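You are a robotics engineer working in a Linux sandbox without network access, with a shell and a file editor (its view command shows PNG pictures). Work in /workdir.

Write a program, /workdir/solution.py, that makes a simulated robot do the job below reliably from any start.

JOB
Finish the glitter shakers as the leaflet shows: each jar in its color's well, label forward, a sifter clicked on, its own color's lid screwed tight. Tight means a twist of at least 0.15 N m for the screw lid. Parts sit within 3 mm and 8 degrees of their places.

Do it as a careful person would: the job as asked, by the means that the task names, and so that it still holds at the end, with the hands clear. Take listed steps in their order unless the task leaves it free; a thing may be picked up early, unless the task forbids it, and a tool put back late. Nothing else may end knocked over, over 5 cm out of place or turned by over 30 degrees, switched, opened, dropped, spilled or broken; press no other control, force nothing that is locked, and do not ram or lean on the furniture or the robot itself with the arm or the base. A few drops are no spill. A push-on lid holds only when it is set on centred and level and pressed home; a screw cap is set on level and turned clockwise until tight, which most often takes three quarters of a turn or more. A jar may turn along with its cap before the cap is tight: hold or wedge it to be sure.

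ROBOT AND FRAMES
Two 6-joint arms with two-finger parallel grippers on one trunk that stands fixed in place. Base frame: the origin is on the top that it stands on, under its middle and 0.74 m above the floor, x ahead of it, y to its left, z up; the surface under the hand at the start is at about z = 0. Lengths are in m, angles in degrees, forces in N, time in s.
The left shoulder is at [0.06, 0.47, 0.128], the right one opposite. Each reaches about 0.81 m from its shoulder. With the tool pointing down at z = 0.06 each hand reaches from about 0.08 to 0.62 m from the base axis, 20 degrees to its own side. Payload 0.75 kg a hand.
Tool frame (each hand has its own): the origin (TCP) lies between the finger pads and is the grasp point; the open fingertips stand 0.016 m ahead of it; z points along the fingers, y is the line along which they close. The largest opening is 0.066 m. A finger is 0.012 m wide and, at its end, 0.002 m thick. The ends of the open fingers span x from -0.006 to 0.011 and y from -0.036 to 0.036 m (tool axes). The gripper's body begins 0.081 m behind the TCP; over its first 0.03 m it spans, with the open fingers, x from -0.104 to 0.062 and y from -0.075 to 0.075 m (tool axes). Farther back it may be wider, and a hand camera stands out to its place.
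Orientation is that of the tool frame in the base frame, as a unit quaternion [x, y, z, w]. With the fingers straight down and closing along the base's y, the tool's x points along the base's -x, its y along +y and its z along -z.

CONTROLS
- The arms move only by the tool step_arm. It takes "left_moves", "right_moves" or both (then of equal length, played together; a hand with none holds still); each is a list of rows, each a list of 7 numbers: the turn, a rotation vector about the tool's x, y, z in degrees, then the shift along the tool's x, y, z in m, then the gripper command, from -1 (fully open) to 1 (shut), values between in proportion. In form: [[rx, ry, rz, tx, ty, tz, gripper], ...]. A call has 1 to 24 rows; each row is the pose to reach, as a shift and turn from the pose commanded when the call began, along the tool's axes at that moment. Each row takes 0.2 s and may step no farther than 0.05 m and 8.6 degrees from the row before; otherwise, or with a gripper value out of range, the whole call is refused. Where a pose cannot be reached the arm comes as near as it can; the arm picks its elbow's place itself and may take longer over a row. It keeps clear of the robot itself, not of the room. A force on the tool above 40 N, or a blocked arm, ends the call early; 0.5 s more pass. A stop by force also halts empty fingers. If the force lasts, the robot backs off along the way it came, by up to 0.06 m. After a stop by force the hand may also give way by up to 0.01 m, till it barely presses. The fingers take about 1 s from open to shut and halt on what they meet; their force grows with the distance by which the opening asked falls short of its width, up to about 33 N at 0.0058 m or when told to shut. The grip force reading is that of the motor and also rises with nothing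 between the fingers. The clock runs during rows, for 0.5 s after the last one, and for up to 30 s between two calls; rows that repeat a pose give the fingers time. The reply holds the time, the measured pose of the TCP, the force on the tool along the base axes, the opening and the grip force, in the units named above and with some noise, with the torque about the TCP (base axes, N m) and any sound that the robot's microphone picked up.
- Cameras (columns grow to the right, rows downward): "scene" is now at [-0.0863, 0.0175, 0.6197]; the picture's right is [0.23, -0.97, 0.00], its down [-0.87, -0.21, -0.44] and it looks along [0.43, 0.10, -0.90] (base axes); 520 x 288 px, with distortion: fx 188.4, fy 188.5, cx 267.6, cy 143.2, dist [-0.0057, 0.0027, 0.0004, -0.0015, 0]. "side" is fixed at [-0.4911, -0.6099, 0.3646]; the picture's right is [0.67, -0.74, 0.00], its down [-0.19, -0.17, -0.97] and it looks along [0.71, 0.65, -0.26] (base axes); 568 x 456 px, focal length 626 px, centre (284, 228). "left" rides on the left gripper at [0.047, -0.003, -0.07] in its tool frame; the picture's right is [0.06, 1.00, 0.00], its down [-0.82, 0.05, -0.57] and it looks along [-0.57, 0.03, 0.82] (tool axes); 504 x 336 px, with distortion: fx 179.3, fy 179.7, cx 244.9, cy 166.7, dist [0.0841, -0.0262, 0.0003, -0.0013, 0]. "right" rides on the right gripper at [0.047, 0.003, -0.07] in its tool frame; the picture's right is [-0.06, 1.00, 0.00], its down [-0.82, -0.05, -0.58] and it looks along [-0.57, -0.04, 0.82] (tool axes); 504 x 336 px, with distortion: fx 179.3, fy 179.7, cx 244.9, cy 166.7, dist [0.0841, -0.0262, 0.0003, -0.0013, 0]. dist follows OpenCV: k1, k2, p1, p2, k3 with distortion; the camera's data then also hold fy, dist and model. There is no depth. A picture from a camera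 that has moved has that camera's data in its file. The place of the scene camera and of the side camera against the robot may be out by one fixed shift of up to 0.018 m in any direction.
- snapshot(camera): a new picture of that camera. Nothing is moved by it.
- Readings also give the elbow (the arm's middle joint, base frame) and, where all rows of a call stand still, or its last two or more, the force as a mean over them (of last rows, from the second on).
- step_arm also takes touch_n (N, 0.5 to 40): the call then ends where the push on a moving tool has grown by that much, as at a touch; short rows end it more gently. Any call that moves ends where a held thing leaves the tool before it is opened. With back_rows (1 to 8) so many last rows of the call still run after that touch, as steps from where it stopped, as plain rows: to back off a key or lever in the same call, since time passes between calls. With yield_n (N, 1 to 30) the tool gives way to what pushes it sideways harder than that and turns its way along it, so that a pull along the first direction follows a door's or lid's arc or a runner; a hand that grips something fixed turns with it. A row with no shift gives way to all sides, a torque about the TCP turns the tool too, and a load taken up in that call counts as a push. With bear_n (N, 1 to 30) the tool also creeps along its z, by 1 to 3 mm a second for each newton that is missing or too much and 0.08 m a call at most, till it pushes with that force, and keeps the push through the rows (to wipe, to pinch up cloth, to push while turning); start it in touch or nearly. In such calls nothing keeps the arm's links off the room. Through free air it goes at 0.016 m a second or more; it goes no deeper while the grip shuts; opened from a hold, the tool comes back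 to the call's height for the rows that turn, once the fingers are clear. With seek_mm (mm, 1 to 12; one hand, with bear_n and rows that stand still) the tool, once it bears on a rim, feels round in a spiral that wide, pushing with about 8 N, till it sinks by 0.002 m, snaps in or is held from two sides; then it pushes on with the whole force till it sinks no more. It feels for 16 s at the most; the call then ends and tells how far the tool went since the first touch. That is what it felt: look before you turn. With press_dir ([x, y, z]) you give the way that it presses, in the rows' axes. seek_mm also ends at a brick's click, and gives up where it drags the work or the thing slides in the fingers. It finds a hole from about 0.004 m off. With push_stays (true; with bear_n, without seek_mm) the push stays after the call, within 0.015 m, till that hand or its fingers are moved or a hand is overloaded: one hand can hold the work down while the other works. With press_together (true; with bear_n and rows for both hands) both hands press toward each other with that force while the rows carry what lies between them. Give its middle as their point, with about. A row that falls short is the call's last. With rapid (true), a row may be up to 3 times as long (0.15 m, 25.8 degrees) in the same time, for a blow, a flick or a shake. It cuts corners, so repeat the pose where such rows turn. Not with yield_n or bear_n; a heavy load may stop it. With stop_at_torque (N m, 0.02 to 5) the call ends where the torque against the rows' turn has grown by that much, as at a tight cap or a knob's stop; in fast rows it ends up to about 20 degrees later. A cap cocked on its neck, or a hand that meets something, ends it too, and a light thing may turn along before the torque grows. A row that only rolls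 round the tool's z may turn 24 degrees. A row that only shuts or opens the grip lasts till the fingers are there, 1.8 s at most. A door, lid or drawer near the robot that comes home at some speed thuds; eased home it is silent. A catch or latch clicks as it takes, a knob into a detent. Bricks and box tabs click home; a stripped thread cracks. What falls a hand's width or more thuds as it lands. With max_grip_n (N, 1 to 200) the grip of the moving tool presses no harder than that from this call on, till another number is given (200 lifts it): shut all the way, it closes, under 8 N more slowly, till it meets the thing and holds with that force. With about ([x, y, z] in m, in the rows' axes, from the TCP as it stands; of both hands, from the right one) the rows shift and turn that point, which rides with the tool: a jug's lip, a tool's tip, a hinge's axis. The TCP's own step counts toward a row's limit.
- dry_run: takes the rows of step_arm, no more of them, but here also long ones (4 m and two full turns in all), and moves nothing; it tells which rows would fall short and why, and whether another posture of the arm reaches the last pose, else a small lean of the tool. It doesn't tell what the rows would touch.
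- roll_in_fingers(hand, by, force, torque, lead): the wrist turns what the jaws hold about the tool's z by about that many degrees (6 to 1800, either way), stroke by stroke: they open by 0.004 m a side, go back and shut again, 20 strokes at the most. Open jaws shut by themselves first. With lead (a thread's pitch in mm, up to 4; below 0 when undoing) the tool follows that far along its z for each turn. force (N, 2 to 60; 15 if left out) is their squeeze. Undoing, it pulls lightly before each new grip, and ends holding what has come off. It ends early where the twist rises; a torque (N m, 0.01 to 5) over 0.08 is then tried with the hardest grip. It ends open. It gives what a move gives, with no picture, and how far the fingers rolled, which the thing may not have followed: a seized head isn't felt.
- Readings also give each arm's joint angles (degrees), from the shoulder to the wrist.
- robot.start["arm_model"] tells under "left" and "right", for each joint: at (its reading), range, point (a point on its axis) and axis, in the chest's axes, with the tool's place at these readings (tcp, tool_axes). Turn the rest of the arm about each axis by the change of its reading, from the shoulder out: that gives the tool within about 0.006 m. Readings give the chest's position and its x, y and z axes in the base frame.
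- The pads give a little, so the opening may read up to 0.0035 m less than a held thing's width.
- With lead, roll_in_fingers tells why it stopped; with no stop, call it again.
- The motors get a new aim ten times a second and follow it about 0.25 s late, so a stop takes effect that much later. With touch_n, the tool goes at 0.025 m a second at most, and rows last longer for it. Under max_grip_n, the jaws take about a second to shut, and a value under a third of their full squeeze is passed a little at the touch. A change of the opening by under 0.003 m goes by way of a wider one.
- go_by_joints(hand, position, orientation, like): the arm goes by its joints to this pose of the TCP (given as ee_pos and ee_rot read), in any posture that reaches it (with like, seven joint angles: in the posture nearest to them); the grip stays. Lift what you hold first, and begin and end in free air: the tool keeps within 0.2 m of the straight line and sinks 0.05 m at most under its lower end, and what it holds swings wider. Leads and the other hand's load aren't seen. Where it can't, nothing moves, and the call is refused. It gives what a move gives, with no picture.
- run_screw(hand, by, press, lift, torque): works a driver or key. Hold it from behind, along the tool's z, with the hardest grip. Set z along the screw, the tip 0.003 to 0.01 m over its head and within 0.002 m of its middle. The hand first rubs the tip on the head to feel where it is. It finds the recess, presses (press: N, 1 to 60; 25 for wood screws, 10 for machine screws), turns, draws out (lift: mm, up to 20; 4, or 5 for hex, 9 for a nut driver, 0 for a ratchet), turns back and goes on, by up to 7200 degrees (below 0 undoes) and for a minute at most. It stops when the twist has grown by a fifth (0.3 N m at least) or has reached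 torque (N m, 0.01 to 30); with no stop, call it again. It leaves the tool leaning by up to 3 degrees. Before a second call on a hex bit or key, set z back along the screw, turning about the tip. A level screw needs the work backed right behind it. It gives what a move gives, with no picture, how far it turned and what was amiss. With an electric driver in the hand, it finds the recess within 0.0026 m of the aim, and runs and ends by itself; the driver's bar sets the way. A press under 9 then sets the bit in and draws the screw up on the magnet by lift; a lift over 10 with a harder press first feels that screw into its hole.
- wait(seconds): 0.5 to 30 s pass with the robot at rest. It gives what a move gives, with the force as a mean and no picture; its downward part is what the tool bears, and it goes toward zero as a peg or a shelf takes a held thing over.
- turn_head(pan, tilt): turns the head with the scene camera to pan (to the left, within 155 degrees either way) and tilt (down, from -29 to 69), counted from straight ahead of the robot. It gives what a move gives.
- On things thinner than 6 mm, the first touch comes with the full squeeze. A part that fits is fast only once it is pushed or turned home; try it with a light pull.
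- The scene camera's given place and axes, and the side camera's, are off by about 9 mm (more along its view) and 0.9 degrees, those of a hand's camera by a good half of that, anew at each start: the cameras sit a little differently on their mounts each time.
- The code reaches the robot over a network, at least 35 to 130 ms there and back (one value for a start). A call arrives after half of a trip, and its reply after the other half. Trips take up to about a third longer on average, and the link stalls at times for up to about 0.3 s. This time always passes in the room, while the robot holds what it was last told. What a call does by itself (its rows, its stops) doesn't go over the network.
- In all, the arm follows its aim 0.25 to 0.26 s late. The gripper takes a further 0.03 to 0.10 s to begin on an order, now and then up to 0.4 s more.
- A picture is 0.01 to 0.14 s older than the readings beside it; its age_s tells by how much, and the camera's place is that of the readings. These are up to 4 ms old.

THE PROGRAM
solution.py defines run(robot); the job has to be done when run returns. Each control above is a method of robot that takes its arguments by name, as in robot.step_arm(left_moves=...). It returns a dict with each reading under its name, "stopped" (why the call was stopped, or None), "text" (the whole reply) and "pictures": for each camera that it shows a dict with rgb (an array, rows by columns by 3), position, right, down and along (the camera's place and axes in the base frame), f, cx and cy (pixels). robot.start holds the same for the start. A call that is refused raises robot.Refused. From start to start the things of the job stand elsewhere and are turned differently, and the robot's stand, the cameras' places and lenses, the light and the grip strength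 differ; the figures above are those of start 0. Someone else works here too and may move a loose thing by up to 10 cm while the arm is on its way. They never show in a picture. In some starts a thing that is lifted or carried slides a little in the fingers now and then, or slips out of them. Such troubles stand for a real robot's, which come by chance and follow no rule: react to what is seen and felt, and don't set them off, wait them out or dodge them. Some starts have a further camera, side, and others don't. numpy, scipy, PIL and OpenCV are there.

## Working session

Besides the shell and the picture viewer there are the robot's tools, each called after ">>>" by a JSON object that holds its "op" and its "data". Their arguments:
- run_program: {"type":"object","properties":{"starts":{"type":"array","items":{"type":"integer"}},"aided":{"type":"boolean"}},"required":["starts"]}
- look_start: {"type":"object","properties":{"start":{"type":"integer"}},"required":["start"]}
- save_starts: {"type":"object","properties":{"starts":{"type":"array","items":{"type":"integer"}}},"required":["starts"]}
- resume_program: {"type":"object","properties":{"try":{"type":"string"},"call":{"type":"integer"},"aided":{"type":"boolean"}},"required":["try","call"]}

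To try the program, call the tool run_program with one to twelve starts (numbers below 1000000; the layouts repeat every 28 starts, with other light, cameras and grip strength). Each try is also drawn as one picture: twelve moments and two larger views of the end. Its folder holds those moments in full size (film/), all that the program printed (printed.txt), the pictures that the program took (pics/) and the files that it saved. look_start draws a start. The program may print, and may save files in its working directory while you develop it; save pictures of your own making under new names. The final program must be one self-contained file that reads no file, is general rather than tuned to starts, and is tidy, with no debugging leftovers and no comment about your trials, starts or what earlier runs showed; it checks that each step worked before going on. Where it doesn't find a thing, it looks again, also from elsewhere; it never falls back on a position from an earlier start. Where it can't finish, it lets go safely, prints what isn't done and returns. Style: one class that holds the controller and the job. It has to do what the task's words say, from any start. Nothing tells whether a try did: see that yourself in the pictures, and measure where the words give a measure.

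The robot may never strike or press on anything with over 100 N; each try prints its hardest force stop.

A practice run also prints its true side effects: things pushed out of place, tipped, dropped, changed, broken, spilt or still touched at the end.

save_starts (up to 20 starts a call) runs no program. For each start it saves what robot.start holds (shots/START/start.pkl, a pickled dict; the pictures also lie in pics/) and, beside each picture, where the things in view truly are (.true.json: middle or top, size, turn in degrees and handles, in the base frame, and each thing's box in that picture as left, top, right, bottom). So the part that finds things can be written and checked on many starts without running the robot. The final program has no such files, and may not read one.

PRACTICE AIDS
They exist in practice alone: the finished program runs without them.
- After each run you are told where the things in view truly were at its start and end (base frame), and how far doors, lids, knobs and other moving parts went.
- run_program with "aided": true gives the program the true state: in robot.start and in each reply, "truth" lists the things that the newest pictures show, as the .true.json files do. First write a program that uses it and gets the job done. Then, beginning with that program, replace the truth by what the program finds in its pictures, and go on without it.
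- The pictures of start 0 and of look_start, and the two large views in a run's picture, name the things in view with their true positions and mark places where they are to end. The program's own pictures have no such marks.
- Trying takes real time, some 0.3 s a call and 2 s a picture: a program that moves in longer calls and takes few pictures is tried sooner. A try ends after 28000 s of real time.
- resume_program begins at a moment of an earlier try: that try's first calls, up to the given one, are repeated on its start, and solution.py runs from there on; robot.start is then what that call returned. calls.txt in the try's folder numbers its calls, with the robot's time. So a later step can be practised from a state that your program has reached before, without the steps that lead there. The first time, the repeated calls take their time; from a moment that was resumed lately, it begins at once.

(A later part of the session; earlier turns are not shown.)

```bash
cd /workdir && wc -l parts/*.py && cat parts/p0_head.py parts/p1_geom.py parts/p4_core.py
```

```text
   93 parts/p0_head.py
  244 parts/p1_geom.py
  255 parts/p2_vision.py
  113 parts/p3_find.py
  390 parts/p4_core.py
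  188 parts/p5_survey.py
  175 parts/p6_plan.py
  111 parts/p7_look.py
  197 parts/p8_steps.py
  124 parts/p9_job.py
 1890 total
"""Finish the glitter shakers: jars into their wells, sifters clicked on, lids screwed tight.

The arms' readings and the cameras' mounts are a few millimetres and degrees off, so every
picture also calibrates the robot: the outlines of known things are fitted to it, and one least
squares problem ties all these sightings, the places of the things and the robot's errors together.
Moves are planned against a model of the table and driven with the joints' friction allowed for.
"""
from collections import Counter
from itertools import product
from types import SimpleNamespace as Record

import cv2
import numpy as np
from scipy.optimize import linear_sum_assignment
from scipy.spatial.transform import Rotation

DEG = np.pi / 180
UP = np.array([0.0, 0.0, 1.0])
HANDS = ("left", "right")
SIDE = {"left": 1, "right": -1}

# The arms. Joints: swing, shoulder, elbow, forearm roll, wrist pitch, wrist roll.
SHOULDER = {hand: np.array([0.06, 0.47 * SIDE[hand], 0.128]) for hand in HANDS}
LINKS = np.array([[0, 0, 0], [0.0595, 0, 0.3], [0, 0, 0.3], [0, 0, 0], [0, 0, 0], [0, 0, 0.2]])
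JOINT_AXES = (2, 1, 1, 2, 1, 2)
JOINT_LOW = np.array([-170, -100, 23, -170, 10, -167]) * DEG
JOINT_HIGH = np.array([170, 67, 172, 170, 122, 167]) * DEG
OPEN = 0.066
TIP = 0.016

# How far off each arm may be: joint zeros, sag of shoulder and elbow, base, camera place and turn.
ARM_DOUBT = np.r_[np.array([0.6, 0.6, 0.6, 2, 0.8, 3, 0.3, 0.3]) * DEG, [0.003] * 3, [0.005] * 3, [0.6 * DEG] * 3]
SCENE_DOUBT = np.r_[[0.01] * 3, [1 * DEG] * 3]
ERRORS_OF = {"left": slice(0, 17), "right": slice(17, 34), "scene": slice(34, 40)}

# The things. Each has its origin in the middle of its foot; labels face along its -y. The wells
# follow the caddy's x in the leaflet's order of colours.
COLOURS = ("pink", "white", "green", "purple")
KINDS = ("jar", "sifter", "lid")
UPRIGHT, ON_SIDE, UPSIDE_DOWN = 0, 1, 2
CADDY = np.array([0.15, 0.042, 0.038])
WELL_HALF = 0.0219
WELL_PITCH = 0.072
WELL_FLOOR = 0.01
WELL_DEPTH = CADDY[2] - WELL_FLOOR
JAR_HALF = 0.0202
JAR_SHOULDER = 0.070
NECK_RADIUS = 0.019
HEIGHT = {"jar": 0.087, "sifter": 0.0098, "lid": 0.021}
RADIUS = {"jar": 0.0149, "sifter": 0.0179, "lid": 0.0215}
SEAT_HEIGHT = {"jar": 0.0, "sifter": 0.079, "lid": 0.071}
SHEET = np.array([[0.21, -0.094, 0.003], [0.21, 0.05, 0.265]])
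TRAYS = ((0.1, 0.145), (0.1, 0.1))
TRAY_FLOOR = 0.004
TRAY_RIM = 0.01

# The twist at which a lid is left, well over the 0.15 N m asked for, the least turn that its
# thread takes, and how far it sinks for each radian.
TIGHT = 0.25
LEAST_TURN = 200 * DEG
LEAD = 0.003 / (2 * np.pi)

# How they look: tints against the table's, a label's tint against its jar's, the heights of its three
# lines of print and of the gaps round them, and the least merit with which an outline has to fit.
TINT = {"pink": [0.47, 0.17], "white": [0.1, 0.02], "green": [-0.35, -0.13], "purple": [0.3, 0.45]}
LABEL_TINT = {"pink": [-0.3, -0.22], "white": [0.045, -0.078], "green": [0.4, 0.0], "purple": [-0.08, -0.4]}
PRINT_HEIGHTS = np.array([32.5, 37.5, 42.5, 47, 51, 54.5, 58.5]) / 1000
LEAST_MERIT = {"jar": 0.35, "sifter": 0.54, "lid": 0.54}

# How each kind of part is held: its width, what the fingers read on it, the point of the tool that
# lies on its axis, that point's height over its foot (and a higher one, to clear a rim), and how far
# over its grip the hand takes a look.
WIDTH = {"jar": 2 * JAR_HALF, "sifter": 2 * RADIUS["sifter"], "lid": 2 * RADIUS["lid"]}
GRIPPED = {"jar": 0.0403, "sifter": 0.0345, "lid": 0.0411}
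GRIP_POINT = {"jar": [0.002, 0, 0.004], "sifter": [0.004, 0, TIP], "lid": [0.001, 0, TIP]}
GRIP_HEIGHTS = {"jar": [0.054], "sifter": [0.0025, 0.007], "lid": [0.005, 0.011]}
HOVER = {"jar": 0.06, "sifter": 0.035, "lid": 0.04}

# How far the fingers may lean from a part's axis when it stands, lies or is upside down, and the
# shift from a part's seat at which the hand's camera sees that seat past the part.
PITCHES = ((0, 10, 18, 26, 34, -12, -24, -32), (35, 42, 48, 55, -35, -42, -48, -55), (132, 138, -132, -138))
PEEK = {"jar": [-0.03, 0, -0.1], "sifter": [-0.03, 0, -0.05], "lid": [-0.03, 0, -0.05]}

# Where a part is tried, in the tool's axes from where it seems to belong, until it goes in or over.
PROBES = np.array([[0, 0, 0], [2, 0, 0], [-2, 0, 0], [1, 1.7, 0], [-1, -1.7, 0], [1, -1.7, 0], [-1, 1.7, 0]]) / 1000

# Views of the table for each hand: degrees inward round its shoulder, radius, degrees of wrist turn.
PARKED = (-70, 0.3, 0)
SWEEP = ((-18, 0.34, 90), (3, 0.34, 90), (25, 0.34, 90), (50, 0.34, 90), (72, 0.34, 90), (76, 0.38, 0),
         (80, 0.35, -90), (55, 0.36, -90), (50, 0.43, 0), (30, 0.36, -90), (22, 0.43, 0), (5, 0.36, -90))
TABLE = np.array([[-0.1, -0.64], [0.74, 0.66]])


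# ---------------------------------------------------------------------------------------------
# Geometry and kinematics


def turn(axis, angle):
    """Rotation matrices about the x, y or z axis (0, 1, 2), for one angle or an array of them."""
    angle = np.asarray(angle, float)
    i, j = (axis + 1) % 3, (axis + 2) % 3
    out = np.zeros(angle.shape + (3, 3))
    out[..., axis, axis] = 1
    out[..., i, i] = out[..., j, j] = np.cos(angle)
    out[..., j, i] = np.sin(angle)
    out[..., i, j] = -np.sin(angle)
    return out


def rotation(vector):
    return Rotation.from_rotvec(vector).as_matrix()


def rotation_vector(matrix):
    return Rotation.from_matrix(matrix).as_rotvec()


def transposed(matrix):
    return np.swapaxes(matrix, -1, -2)


def apply(matrix, vector):
    return (matrix @ np.asarray(vector, float)[..., None])[..., 0]


def norm(vector):
    return np.linalg.norm(vector, axis=-1)


def wrap(angle, period=2 * np.pi):
    return (angle + period / 2) % period - period / 2


def heading(angle):
    return np.stack([np.cos(angle), np.sin(angle), np.zeros_like(angle)], -1)


def bearing(vector):
    return np.arctan2(vector[..., 1], vector[..., 0])


def downward(yaw, pitch=0.0):
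    """Tool axes with the fingers down and the camera looking along yaw; pitch leans them that way."""
    return turn(2, yaw) @ turn(1, np.pi - np.asarray(pitch))


def yaw_of(tool):
    return wrap(bearing(tool[..., 1]) - np.pi / 2)


def forward(joints):
    """Place and axes of the tool, and a point and the axis of each joint, from the shoulder."""
    axes, place = np.eye(3), np.zeros(joints.shape[:-1] + (3,))
    points, lines = [], []
    for k, axis in enumerate(JOINT_AXES):
        axes = axes @ turn(axis, joints[..., k])
        points.append(place)
        lines.append(axes[..., axis])
        place = place + axes @ LINKS[k]
    return place, axes, np.stack(points, -2), np.stack(lines, -2)


def inverse(place, axes):
    """Joint angles, elbow up, for a tool pose given from the shoulder."""
    wrist = place - apply(axes, LINKS[5])
    upper, fore = norm(LINKS[1]), norm(LINKS[2])
    crank = np.arctan2(LINKS[1, 0], LINKS[1, 2])
    bend = np.arccos(np.clip((norm(wrist) ** 2 - upper**2 - fore**2) / (2 * upper * fore), -1, 1))
    lean = np.arctan2(norm(wrist[..., :2]), wrist[..., 2])
    shoulder = lean - crank - np.arctan2(fore * np.sin(bend), upper + fore * np.cos(bend))
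    rest = transposed(turn(2, bearing(wrist)) @ turn(1, shoulder + bend + crank)) @ axes
    return np.stack([bearing(wrist), shoulder, bend + crank, bearing(rest[..., 2]),
                     np.arccos(np.clip(rest[..., 2, 2], -1, 1)), np.arctan2(rest[..., 2, 1], -rest[..., 2, 0])], -1)


def levers(joints):
    """How far the arm's weight hangs out from the shoulder and from the elbow, each up to about 1."""
    elbow = np.sin(joints[..., 1] + joints[..., 2])
    return np.stack([0.6 * np.sin(joints[..., 1] + 0.2) + 0.45 * elbow, elbow], -1)


def joint_errors(joints, errors):
    out = np.zeros_like(joints) + errors[:6]
    out[..., 1:3] += levers(joints) * errors[6:8]
    return out


def route(start, goal, centre, step):
    """Poses from one to another, swinging round the shoulder, so the wrist never rolls past its end."""
    ends = []
    for place, axes in (start, goal):
        out, yaw = place - centre, yaw_of(axes)
        ends.append(np.r_[bearing(out), norm(out[:2]), out[2], wrap(yaw - bearing(out)),
                          rotation_vector(downward(yaw).T @ axes)])
    change = ends[1] - ends[0]
    length = norm([change[0] * max(ends[0][1], ends[1][1]), change[1], change[2]])
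    angle = norm([change[0] + change[3], *change[4:]])
    count = int(np.ceil(max(length / step, angle / min(7 * DEG, step * 5), 1)))
    way = ends[0] + change * np.arange(1, count + 1)[:, None] / count
    places = centre + heading(way[:, 0]) * way[:, 1:2] + UP * way[:, 2:3]
    return places, downward(way[:, 0] + way[:, 3]) @ rotation(way[:, 4:])


def station(hand, inward, radius, wrist, height):
    """A pose over the table, fingers down, given in degrees round that hand's shoulder."""
    toward = -SIDE[hand] * inward * DEG
    return SHOULDER[hand] * [1, 1, 0] + heading(toward) * radius + UP * height, downward(toward - SIDE[hand] * wrist * DEG)


def upright(yaw, tip=UPRIGHT):
    """A thing's axes: tipped by quarter turns toward its x, then turned by its yaw."""
    return turn(2, yaw) @ turn(1, tip * np.pi / 2)


def hold_for(kind, tool, height):
    """A part's place and axes in the frame of a tool with these axes that grips it at that height."""
    return GRIP_POINT[kind] - height * tool[2], tool.T


def tool_for(hold, place, axes):
    """The pose of the tool when the part that it so holds has that place and those axes."""
    tool = axes @ transposed(hold[1])
    return place - apply(tool, hold[0]), tool


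def solid(centre, axes, half, rounding=0.0):
    """A box whose upright edges are rounded; with no width of its own it is a cylinder."""
    return np.r_[centre, np.ravel(axes), half, rounding]


def cylinder(foot, radius, height):
    return solid(foot + UP * height / 2, np.eye(3), [0, 0, height / 2], radius)


def rod(start, end, radius):
    along = (end - start) / norm(end - start)
    axes = turn(2, bearing(along)) @ turn(1, np.arccos(along[2]))
    return solid((start + end) / 2, axes, [0, 0, norm(end - start) / 2], radius)


def distance_to(solids, points):
    """Distance from each point to the nearest of the solids, below zero inside one."""
    nearest = np.full(points.shape[:-1], np.inf)
    for body in solids:
        out = np.abs((points - body[:3]) @ body[3:12].reshape(3, 3)) - body[12:15]
        x, y, z = out[..., 0], out[..., 1], out[..., 2]
        side = np.hypot(np.maximum(x, 0), np.maximum(y, 0)) + np.minimum(np.maximum(x, y), 0) - body[15]
        apart = np.hypot(np.maximum(side, 0), np.maximum(z, 0)) + np.minimum(np.maximum(side, z), 0)
        nearest = np.minimum(nearest, apart)
    return nearest


def near(solids, points, reach):
    """Those of the solids that may come within reach of any of the points."""
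    low, high = points.reshape(-1, 3).min(0), points.reshape(-1, 3).max(0)
    return [body for body in solids if norm(np.clip(body[:3], low, high) - body[:3]) < norm(body[12:15]) + body[15] + reach]


def hand_balls(gap):
    """Balls (x, y, z, radius) in the tool frame that cover the fingers, the gripper and its cameras."""
    balls = []
    for side in (-1, 1):
        for rise in (0.0015, 0.008, 0.016, 0.027, 0.042, 0.06, 0.08):
            taper = min(rise, 0.06)
            radius = 0.0012 + 0.27 * taper
            front, back = 0.0102 + 0.17 * taper - radius, -0.0025 - 0.35 * taper + radius
            for x in np.linspace(back, front, 3 if rise < 0.02 else 2):
                balls.append([x, side * (gap / 2 + radius), TIP - rise, radius])
        balls += [[x, side * y, -0.1, 0.02] for x in (-0.018, 0.018) for y in (0.02, 0.057)]
        balls += [[-0.085, side * 0.01, -0.102, 0.022], [-0.085, side * 0.01, -0.125, 0.024]]
    balls += [[0.05, 0, -0.078, 0.014], [-0.05, 0, -0.125, 0.02], [0, 0, -0.14, 0.04], [0, 0, -0.2, 0.042]]
    return np.array(balls)


def part_balls(kind):
    """Balls that cover a carried part, in its own frame."""
    if kind == "jar":
        return np.array([[x, y, z, 0.007] for x in (-0.0142, 0.0142) for y in (-0.0142, 0.0142)
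                         for z in (0.007, 0.025, 0.045, 0.063)] + [[0, 0, 0.072, 0.017]])
    rim = heading(np.arange(8) * np.pi / 4) * (RADIUS[kind] - 0.005)
    return np.array([[x, y, z, 0.005] for x, y, _ in rim for z in (0.005, HEIGHT[kind] - 0.005)])


def axes_of(thing):
    return upright(thing.yaw, thing.tip)


def middle_of(thing):
    return thing.place + axes_of(thing)[:, 2] * HEIGHT[thing.kind] / 2


def resting(kind, tip, spot, yaw, colour=None):
    """A part that rests with its middle over that spot."""
    part = Record(kind=kind, tip=tip, yaw=yaw, colour=colour, place=np.zeros(3), seat=None)
    rise = WIDTH[kind] / 2 if tip == ON_SIDE else HEIGHT[kind] / 2
    part.place = spot + UP * rise - middle_of(part)
    return part


def part_solids(kind, place, axes, margin=0.0):
    middle, half = place + axes[:, 2] * HEIGHT[kind] / 2, [0, 0, HEIGHT[kind] / 2]
    if kind != "jar":
        return [solid(middle, axes, half, RADIUS[kind] + margin)]
    body = [JAR_HALF - 0.003, JAR_HALF - 0.003, JAR_SHOULDER / 2]
    return [solid(place + axes[:, 2] * body[2], axes, body, 0.003 + margin), solid(middle, axes, half, NECK_RADIUS + margin)]


def solids_of(thing):
    axes = axes_of(thing)
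    if thing.kind == "caddy":
        return [solid(thing.place + UP * CADDY[2] / 2, axes, CADDY * [1, 1, 0.5])]
    if thing.kind == "tray":
        x, y = np.array(thing.half) - 0.002
        rims = [([side * x, 0], [0.002, y]) for side in (-1, 1)] + [([0, side * y], [x, 0.002]) for side in (-1, 1)]
        return [solid(thing.place + axes @ [*at, TRAY_RIM / 2], axes, [*half, TRAY_RIM / 2]) for at, half in rims]
    if thing.kind == "leaflet":
        (half, front, _), rise = SHEET[0], SHEET[1] - SHEET[0]
        sheet = solid(thing.place + axes @ (SHEET.mean(0) * [0, 1, 1]), axes @ turn(0, -np.arctan2(*rise[1:])),
                      [half, 0.003, norm(rise) / 2])
        return [sheet, solid(thing.place, axes, [half, -front, 0.003]),
                solid(thing.place + axes @ [0, 0.05, 0.1], axes, [half, 0.045, 0.1])]
    return part_solids(thing.kind, thing.place, axes)


def footprint(thing):
    return solid(thing.place, axes_of(thing), [*thing.half, 0.05])


def robot_solids():
    """The camera post and the arms' bases."""
    out = [cylinder(np.zeros(3), 0.048, 0.06), rod(np.array([0, 0, 0.05]), np.array([-0.14, 0, 0.6]), 0.025)]
    for shoulder in SHOULDER.values():
        foot = shoulder * [1, 1, 0]
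        out += [cylinder(foot, 0.105, 0.01), cylinder(foot, 0.072, 0.08), cylinder(foot, 0.05, 0.17)]
    return out


# ---------------------------------------------------------------------------------------------
< truncated lines 351-458 >
...e=np.r_[place, yaw], tip=tip, spin=spin,
                                 doubt=np.array([doubt, doubt, level, 10 * doubt])))

    def loosen(self, thing, doubt):
        """A thing may have shifted on its level by about that much."""
        self.set_place(thing, [*thing.place[:2], self.marks[thing.mark].guess[2]], thing.yaw, thing.tip, doubt)

    def forget(self, part):
        self.things = [thing for thing in self.things if thing is not part]

    def of_kind(self, *kinds):
        return [thing for thing in self.things if thing.kind in kinds]

    def resting_things(self, but=()):
        left_out = [*but, *(arm.load for arm in self.arms.values())]
        return [thing for thing in self.things if not any(thing is other for other in left_out)]

    def loose_parts(self):
        return [thing for thing in self.resting_things() if thing.kind in KINDS and thing.seat is None]

    def obstacles(self, but=()):
        return [body for thing in self.resting_things(but) for body in solids_of(thing)] + self.heaps + robot_solids()

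    def floor_under(self, spot):
        """The point of the table, a tray or the caddy's top under a spot."""
        spot = spot * [1, 1, 0]
        under = [thing.kind for thing in self.of_kind("tray", "caddy") if distance_to([footprint(thing)], spot) < 0]
        return spot + UP * (CADDY[2] if "caddy" in under else TRAY_FLOOR if under else 0)

    def seated(self, kind, index):
        return next((thing for thing in self.of_kind(kind) if thing.seat == index), None)

    def seat_of(self, kind, index):
        """Where a part's foot is when it is home in or over that well."""
        return self.caddy.place + axes_of(self.caddy) @ well_offset(index) + UP * (WELL_FLOOR + SEAT_HEIGHT[kind])

    # -- Sightings and calibration -------------------------------------------------------------

    def picture(self, name):
        if name in HANDS:
            self.come_to_rest(name)
        view = make_view(name, self.call("snapshot", camera=name)["pictures"][name])
        view.reading = view.place, view.axes
        if name in HANDS:
            mount = self.arms[name].mount
            tool = view.axes @ mount[1].T
            view.reading = inverse(view.place - tool @ mount[0] - SHOULDER[name], tool)
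            view.gap = self.gap(name)
        view.screens = [body for hand in HANDS for body in self.arm_solids(hand, hand != name)]
        self.aim_views([view])
        return view

    def aim_views(self, views):
        """Give views their cameras' poses as they are now known."""
        for view in views:
            view.place, view.axes, _ = self.camera_of(view.name, view.reading)
            if view.name in HANDS:
                view.tool = self.true_arm(view.name, view.reading)[:2]
                mask_fingers(view, view.tool, view.gap, 3 if self.arms[view.name].fingers_known else 14)

    def arm_solids(self, hand, whole):
        """What a hand carries, and the whole arm too if asked."""
        place, axes, points, _ = self.true_arm(hand, self.read_joints(hand))
        bodies = [rod(points[1], points[2], 0.045), rod(points[2], points[4], 0.04),
                  solid(place + axes @ [-0.02, 0, -0.16], axes, [0.085, 0.075, 0.08]),
                  solid(place + axes @ [0, 0, -0.032], axes, [0.022, 0.068, 0.05])] if whole else []
        load = self.arms[hand].load
        return bodies + (part_solids(load.kind, *self.load_pose(hand), 0.001) if load else [])

    def screens(self, view, but=()):
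        """What may hide a thing in that view."""
        return self.obstacles([*but, *self.of_kind("tray")]) + view.screens

    def visible_outline(self, view, thing, but=()):
        """The part of a thing's outline that this view should show, and what share of it that is."""
        axes = axes_of(thing)
        edges = outline(thing, (view.place - thing.place) @ axes)
        points, pixels, _ = drawn(view, edges, thing.place, axes)
        seen = in_picture(view, pixels)
        if seen.any():
            seen &= ~hidden(view.place, points + UP * 0.0005, self.screens(view, [thing, *but]))
        return edges[seen], seen.mean()

    def fit(self, view, thing, reach):
        """A thing's outline fitted within reach of where it is expected, if enough of it is in view."""
        edges, share = self.visible_outline(view, thing)
        if share < (0.4 if thing.kind in KINDS else 0.12) or len(edges) < 14:
            return None
        axes = axes_of(thing)
        tilt = (0.2 if thing.kind in KINDS else 1) * DEG
        return fit_outline(view, edges, best_place(view, edges, thing.place, axes, reach), axes,
                           [0.005, 0.005, 0.0015, tilt, tilt, 6 * DEG])

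    def sight(self, view, thing, reach=0.004):
        fit = self.fit(view, thing, reach)
        if fit and fit.share > 0.6:
            self.keep_sighting(view, thing.mark, fit)

    def sight_all(self, views, things, reach=0.004):
        for view in views:
            for thing in things:
                if view.name == "scene" or sharpness(view, thing.place + UP * 0.02):
                    self.sight(view, thing, reach)
        self.adjust()
        self.aim_views(views)

    def keep_sighting(self, view, mark, fit):
        """Store a fit in its camera's frame, as rows of a least squares problem."""
        values, vectors = np.linalg.eigh(fit.weights + 1e-6 * np.eye(6))
        root = np.sqrt(np.maximum(values, 1e-6))
        rows, aims = (vectors * root).T, vectors.T @ fit.pull / root
        spin = 0.15 * DEG if mark is None else self.marks[mark].spin
        slack = np.r_[[0.0002 + 0.002 * norm(fit.place - view.place)] * 3, 0.15 * DEG, 0.15 * DEG, spin]
        soften = np.linalg.inv(np.linalg.cholesky(np.eye(6) + (rows * slack**2) @ rows.T))
        self.sightings.append(Record(
            name=view.name, reading=view.reading, mark=mark, place=(fit.place - view.place) @ view.axes,
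            axes=view.axes.T @ fit.axes, rows=soften @ rows @ np.kron(np.eye(2), view.axes), aims=soften @ aims))

    def adjust(self, rounds=2):
        """Find the robot's errors and the things' places that agree best with all sightings."""
        doubt = np.concatenate([ARM_DOUBT, ARM_DOUBT, SCENE_DOUBT] + [mark.doubt for mark in self.marks])
        for _ in range(rounds):
            off = np.concatenate([self.errors] + [mark.value - mark.guess for mark in self.marks])
            matrix, pull = np.diag(1 / doubt**2), -off / doubt**2
            cameras = {}
            for seen in self.sightings:
                if id(seen.reading) not in cameras:
                    cameras[id(seen.reading)] = self.camera_of(seen.name, seen.reading)
                columns, slopes, miss = self.sighting_terms(seen, *cameras[id(seen.reading)])
                weight = 1 / (1 + miss @ miss / 25)
                matrix[np.ix_(columns, columns)] += weight * slopes.T @ slopes
                pull[columns] -= weight * slopes.T @ miss
            step = np.linalg.solve(matrix, pull)
            self.errors += step[:40]
            for mark, change in zip(self.marks, step[40:].reshape(-1, 4)):
                mark.value += change
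        for thing in self.things:
            value = self.marks[thing.mark].value
            thing.place, thing.yaw = value[:3].copy(), value[3]

    def sighting_terms(self, seen, eye, camera, effects):
        """The unknowns that a sighting bears on, its slopes against them and its present misfit."""
        columns = np.arange(40)[ERRORS_OF[seen.name]]
        if seen.mark is None:
            place, axes = self.true_arm(seen.name, seen.reading)[:2]
            columns, effects, own = columns[11:], effects[:, 11:], np.zeros((6, 0))
        else:
            mark = self.marks[seen.mark]
            place, axes = mark.value[:3], upright(mark.value[3], mark.tip)
            columns, own = np.r_[columns, 40 + 4 * seen.mark + np.arange(4)], np.eye(6)[:, [0, 1, 2, 5]]
        slopes = np.c_[-np.vstack([effects[:3] + np.cross(effects[3:].T, place - eye).T, effects[3:]]), own]
        twist = cv2.Rodrigues(camera.T @ axes @ seen.axes.T)[0][:, 0]
        miss = seen.rows @ np.r_[(place - eye) @ camera - seen.place, twist] - seen.aims
        return columns, seen.rows @ np.kron(np.eye(2), camera.T) @ slopes, miss

    def sight_fingers(self, hand, views):
        """Tie a hand's camera to its fingertips: they stay dark while the background changes."""
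        view = Record(**vars(views[-1]))
        view.smooth = np.max([other.smooth for other in views], axis=0)
        view.smooth = np.minimum(view.smooth, np.percentile(view.smooth[:100], 10))
        view.clear = np.ones_like(view.clear)
        edges = finger_outline(view.gap)
        fit = fit_outline(view, edges, *view.tool, [0.005] * 3 + [0.7 * DEG] * 3, (16, 12, 8, 5, 3, 2, 1.5, 1.5))
        if fit.share > 0.8:
            self.keep_sighting(view, None, fit)
            self.arms[hand].fingers_known = True

    # -- Driving the arms ----------------------------------------------------------------------

    def lag(self, hand, joints, way):
        """How far a joint's aim has to lead it when it last moved that way: sag and friction."""
        shoulder, elbow = levers(joints)
        sag = np.array([0, -0.05 - 1.25 * shoulder, -0.45 * elbow, 0, 0, 0])
        friction = np.array([0.16, 0.28 + 0.65 * shoulder, 0.36, 0.12, 0.15, 0.15])
        back, forth = self.arms[hand].trim
        return (sag + friction * way) * DEG + back * (1 - way) / 2 + forth * (1 + way) / 2

    def lead(self, hand, joints, aim, wanted):
        """Where the joints will be and what to aim them at, on the way to the wanted angles."""
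        arm = self.arms[hand]
        turns_back = (wanted - joints) * arm.way < 0
        moves = np.abs(wanted - joints) > np.where(turns_back, [0.05, 0.12, 0.08, 0.12, 0.12, 0.4], 0.04) * DEG
        arm.way = np.where(moves, np.sign(wanted - joints), arm.way)
        return np.where(moves, wanted, joints), np.where(moves, wanted + self.lag(hand, wanted, arm.way), aim)

    def command(self, hand, aim, control, /, **arguments):
        """A call that leaves an arm with that aim, unless it is stopped; the load has to stay in hand."""
        arm = self.arms[hand]
        reply = self.call(control, **arguments)
        arm.aim = None if reply["stopped"] or "out of reach" in reply["text"] else aim
        if arm.load and self.gap(hand) < GRIPPED[arm.load.kind] / 2:
            raise Trouble(f"the {arm.load.kind} slipped out of the fingers")
        if reply["stopped"] and "stop_at_torque" not in arguments:
            raise Trouble(f"the {hand} arm was stopped: {reply['stopped']}")
        return reply

    def come_to_rest(self, hand):
        """An arm creeps on after a move, which would blur what its readings and pictures tell."""
        for _ in range(6):
            before = self.read_pose(hand)[0]
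            self.command(hand, self.arms[hand].aim, "wait", seconds=0.5)
            if norm(self.read_pose(hand)[0] - before) < 0.0004:
                break

    def send(self, hand, aim):
        """Give the joints a new aim nearby: directly, which is exact, or else by rows."""
        place, axes = forward(aim)[:2]
        try:
            self.command(hand, aim, "go_by_joints", hand=hand, position=(place + SHOULDER[hand]).tolist(),
                         orientation=Rotation.from_matrix(axes).as_quat().tolist(), like=self.state[hand + "_joint angles"])
        except Refusal:
            self.step_through(hand, [aim])

    def step_through(self, hand, goals):
        """Take the joints' aim through these goals, by rows no longer than they may be."""
        arm = self.arms[hand]
        aims = [self.read_joints(hand) if arm.aim is None else arm.aim]
        for goal in goals:
            (here, frame), (there, turned) = forward(aims[-1])[:2], forward(goal)[:2]
            parts = int(max(norm(there - here) / 0.047, norm(rotation_vector(frame.T @ turned)) / (8.1 * DEG))) + 1
            aims += list(np.linspace(aims[-1], goal, parts + 1)[1:])
        for first in range(0, len(aims) - 1, 24):
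            if first and arm.aim is None:
                raise Trouble(f"the {hand} arm fell short on its way")
            batch = np.array(aims[first:first + 25])
            places, frames = forward(batch)[:2]
            rows = np.c_[rotation_vector(frames[0].T @ frames) / DEG, (places - places[0]) @ frames[0], np.full(len(batch), arm.grip)]
            self.command(hand, batch[-1], "step_arm", **{hand + "_moves": rows[1:].tolist()})

    def relax(self, hand):
        """Aim an arm at where it is, so that it neither presses nor creeps."""
        joints = self.read_joints(hand)
        self.arms[hand].way = np.zeros(6)
        self.send(hand, joints + self.lag(hand, joints, 0))

    def reach(self, hand, place, axes, free=True):
        """A short, exact move. In free air, the joints' lag is learnt from it."""
        arm = self.arms[hand]
        if arm.aim is None:
            self.relax(hand)
        start = self.read_joints(hand)
        wanted, aim = self.lead(hand, start, arm.aim, self.joints_for(hand, place, axes))
        self.send(hand, aim)
        if free:
            self.come_to_rest(hand)
        miss = wanted - self.read_joints(hand)
        if free and np.abs(miss).max() < 1.2 * DEG:
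            arm.trim += 0.7 * miss * (wanted != start) * (arm.way == np.array([[-1], [1]]))
            arm.trim = np.clip(arm.trim, -0.6 * DEG, 0.6 * DEG)

    def settle(self, hand, place, axes, point=np.zeros(3), within=0.0006):
        """Nudge the tool until a point that rides with it is that close to its goal; height counts for less."""
        for _ in range(5):
            here, frame = self.pose(hand)
            if norm((place + axes @ point - here - frame @ point) * [1, 1, 0.4]) < within:
                break
            self.reach(hand, place, axes)

    def drive(self, hand, places, axes):
        """Take the tool through these poses, about one a row."""
        arm = self.arms[hand]
        if arm.aim is None:
            self.relax(hand)
        joints, aims = self.read_joints(hand), [arm.aim]
        for wanted in self.joints_for(hand, places, axes):
            joints, aim = self.lead(hand, joints, aims[-1], wanted)
            aims.append(aim)
        self.step_through(hand, aims[1:])

    def glide(self, hand, place, axes, step=0.035):
        self.drive(hand, *route(self.pose(hand), (place, axes), SHOULDER[hand], step))

    def rise(self, hand, height):
        """Lift the hand straight up, as far as it reaches."""
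        place, axes = self.pose(hand)
        self.glide(hand, *self.raised(hand, place, axes, place[2] + height), 0.015)

    def set_gap(self, hand, gap):
        arm = self.arms[hand]
        arm.grip = float(np.clip(1 - 2 * gap / OPEN, -1, 1))
        self.command(hand, arm.aim, "step_arm", **{hand + "_moves": [[0.0] * 6 + [arm.grip]]})
```

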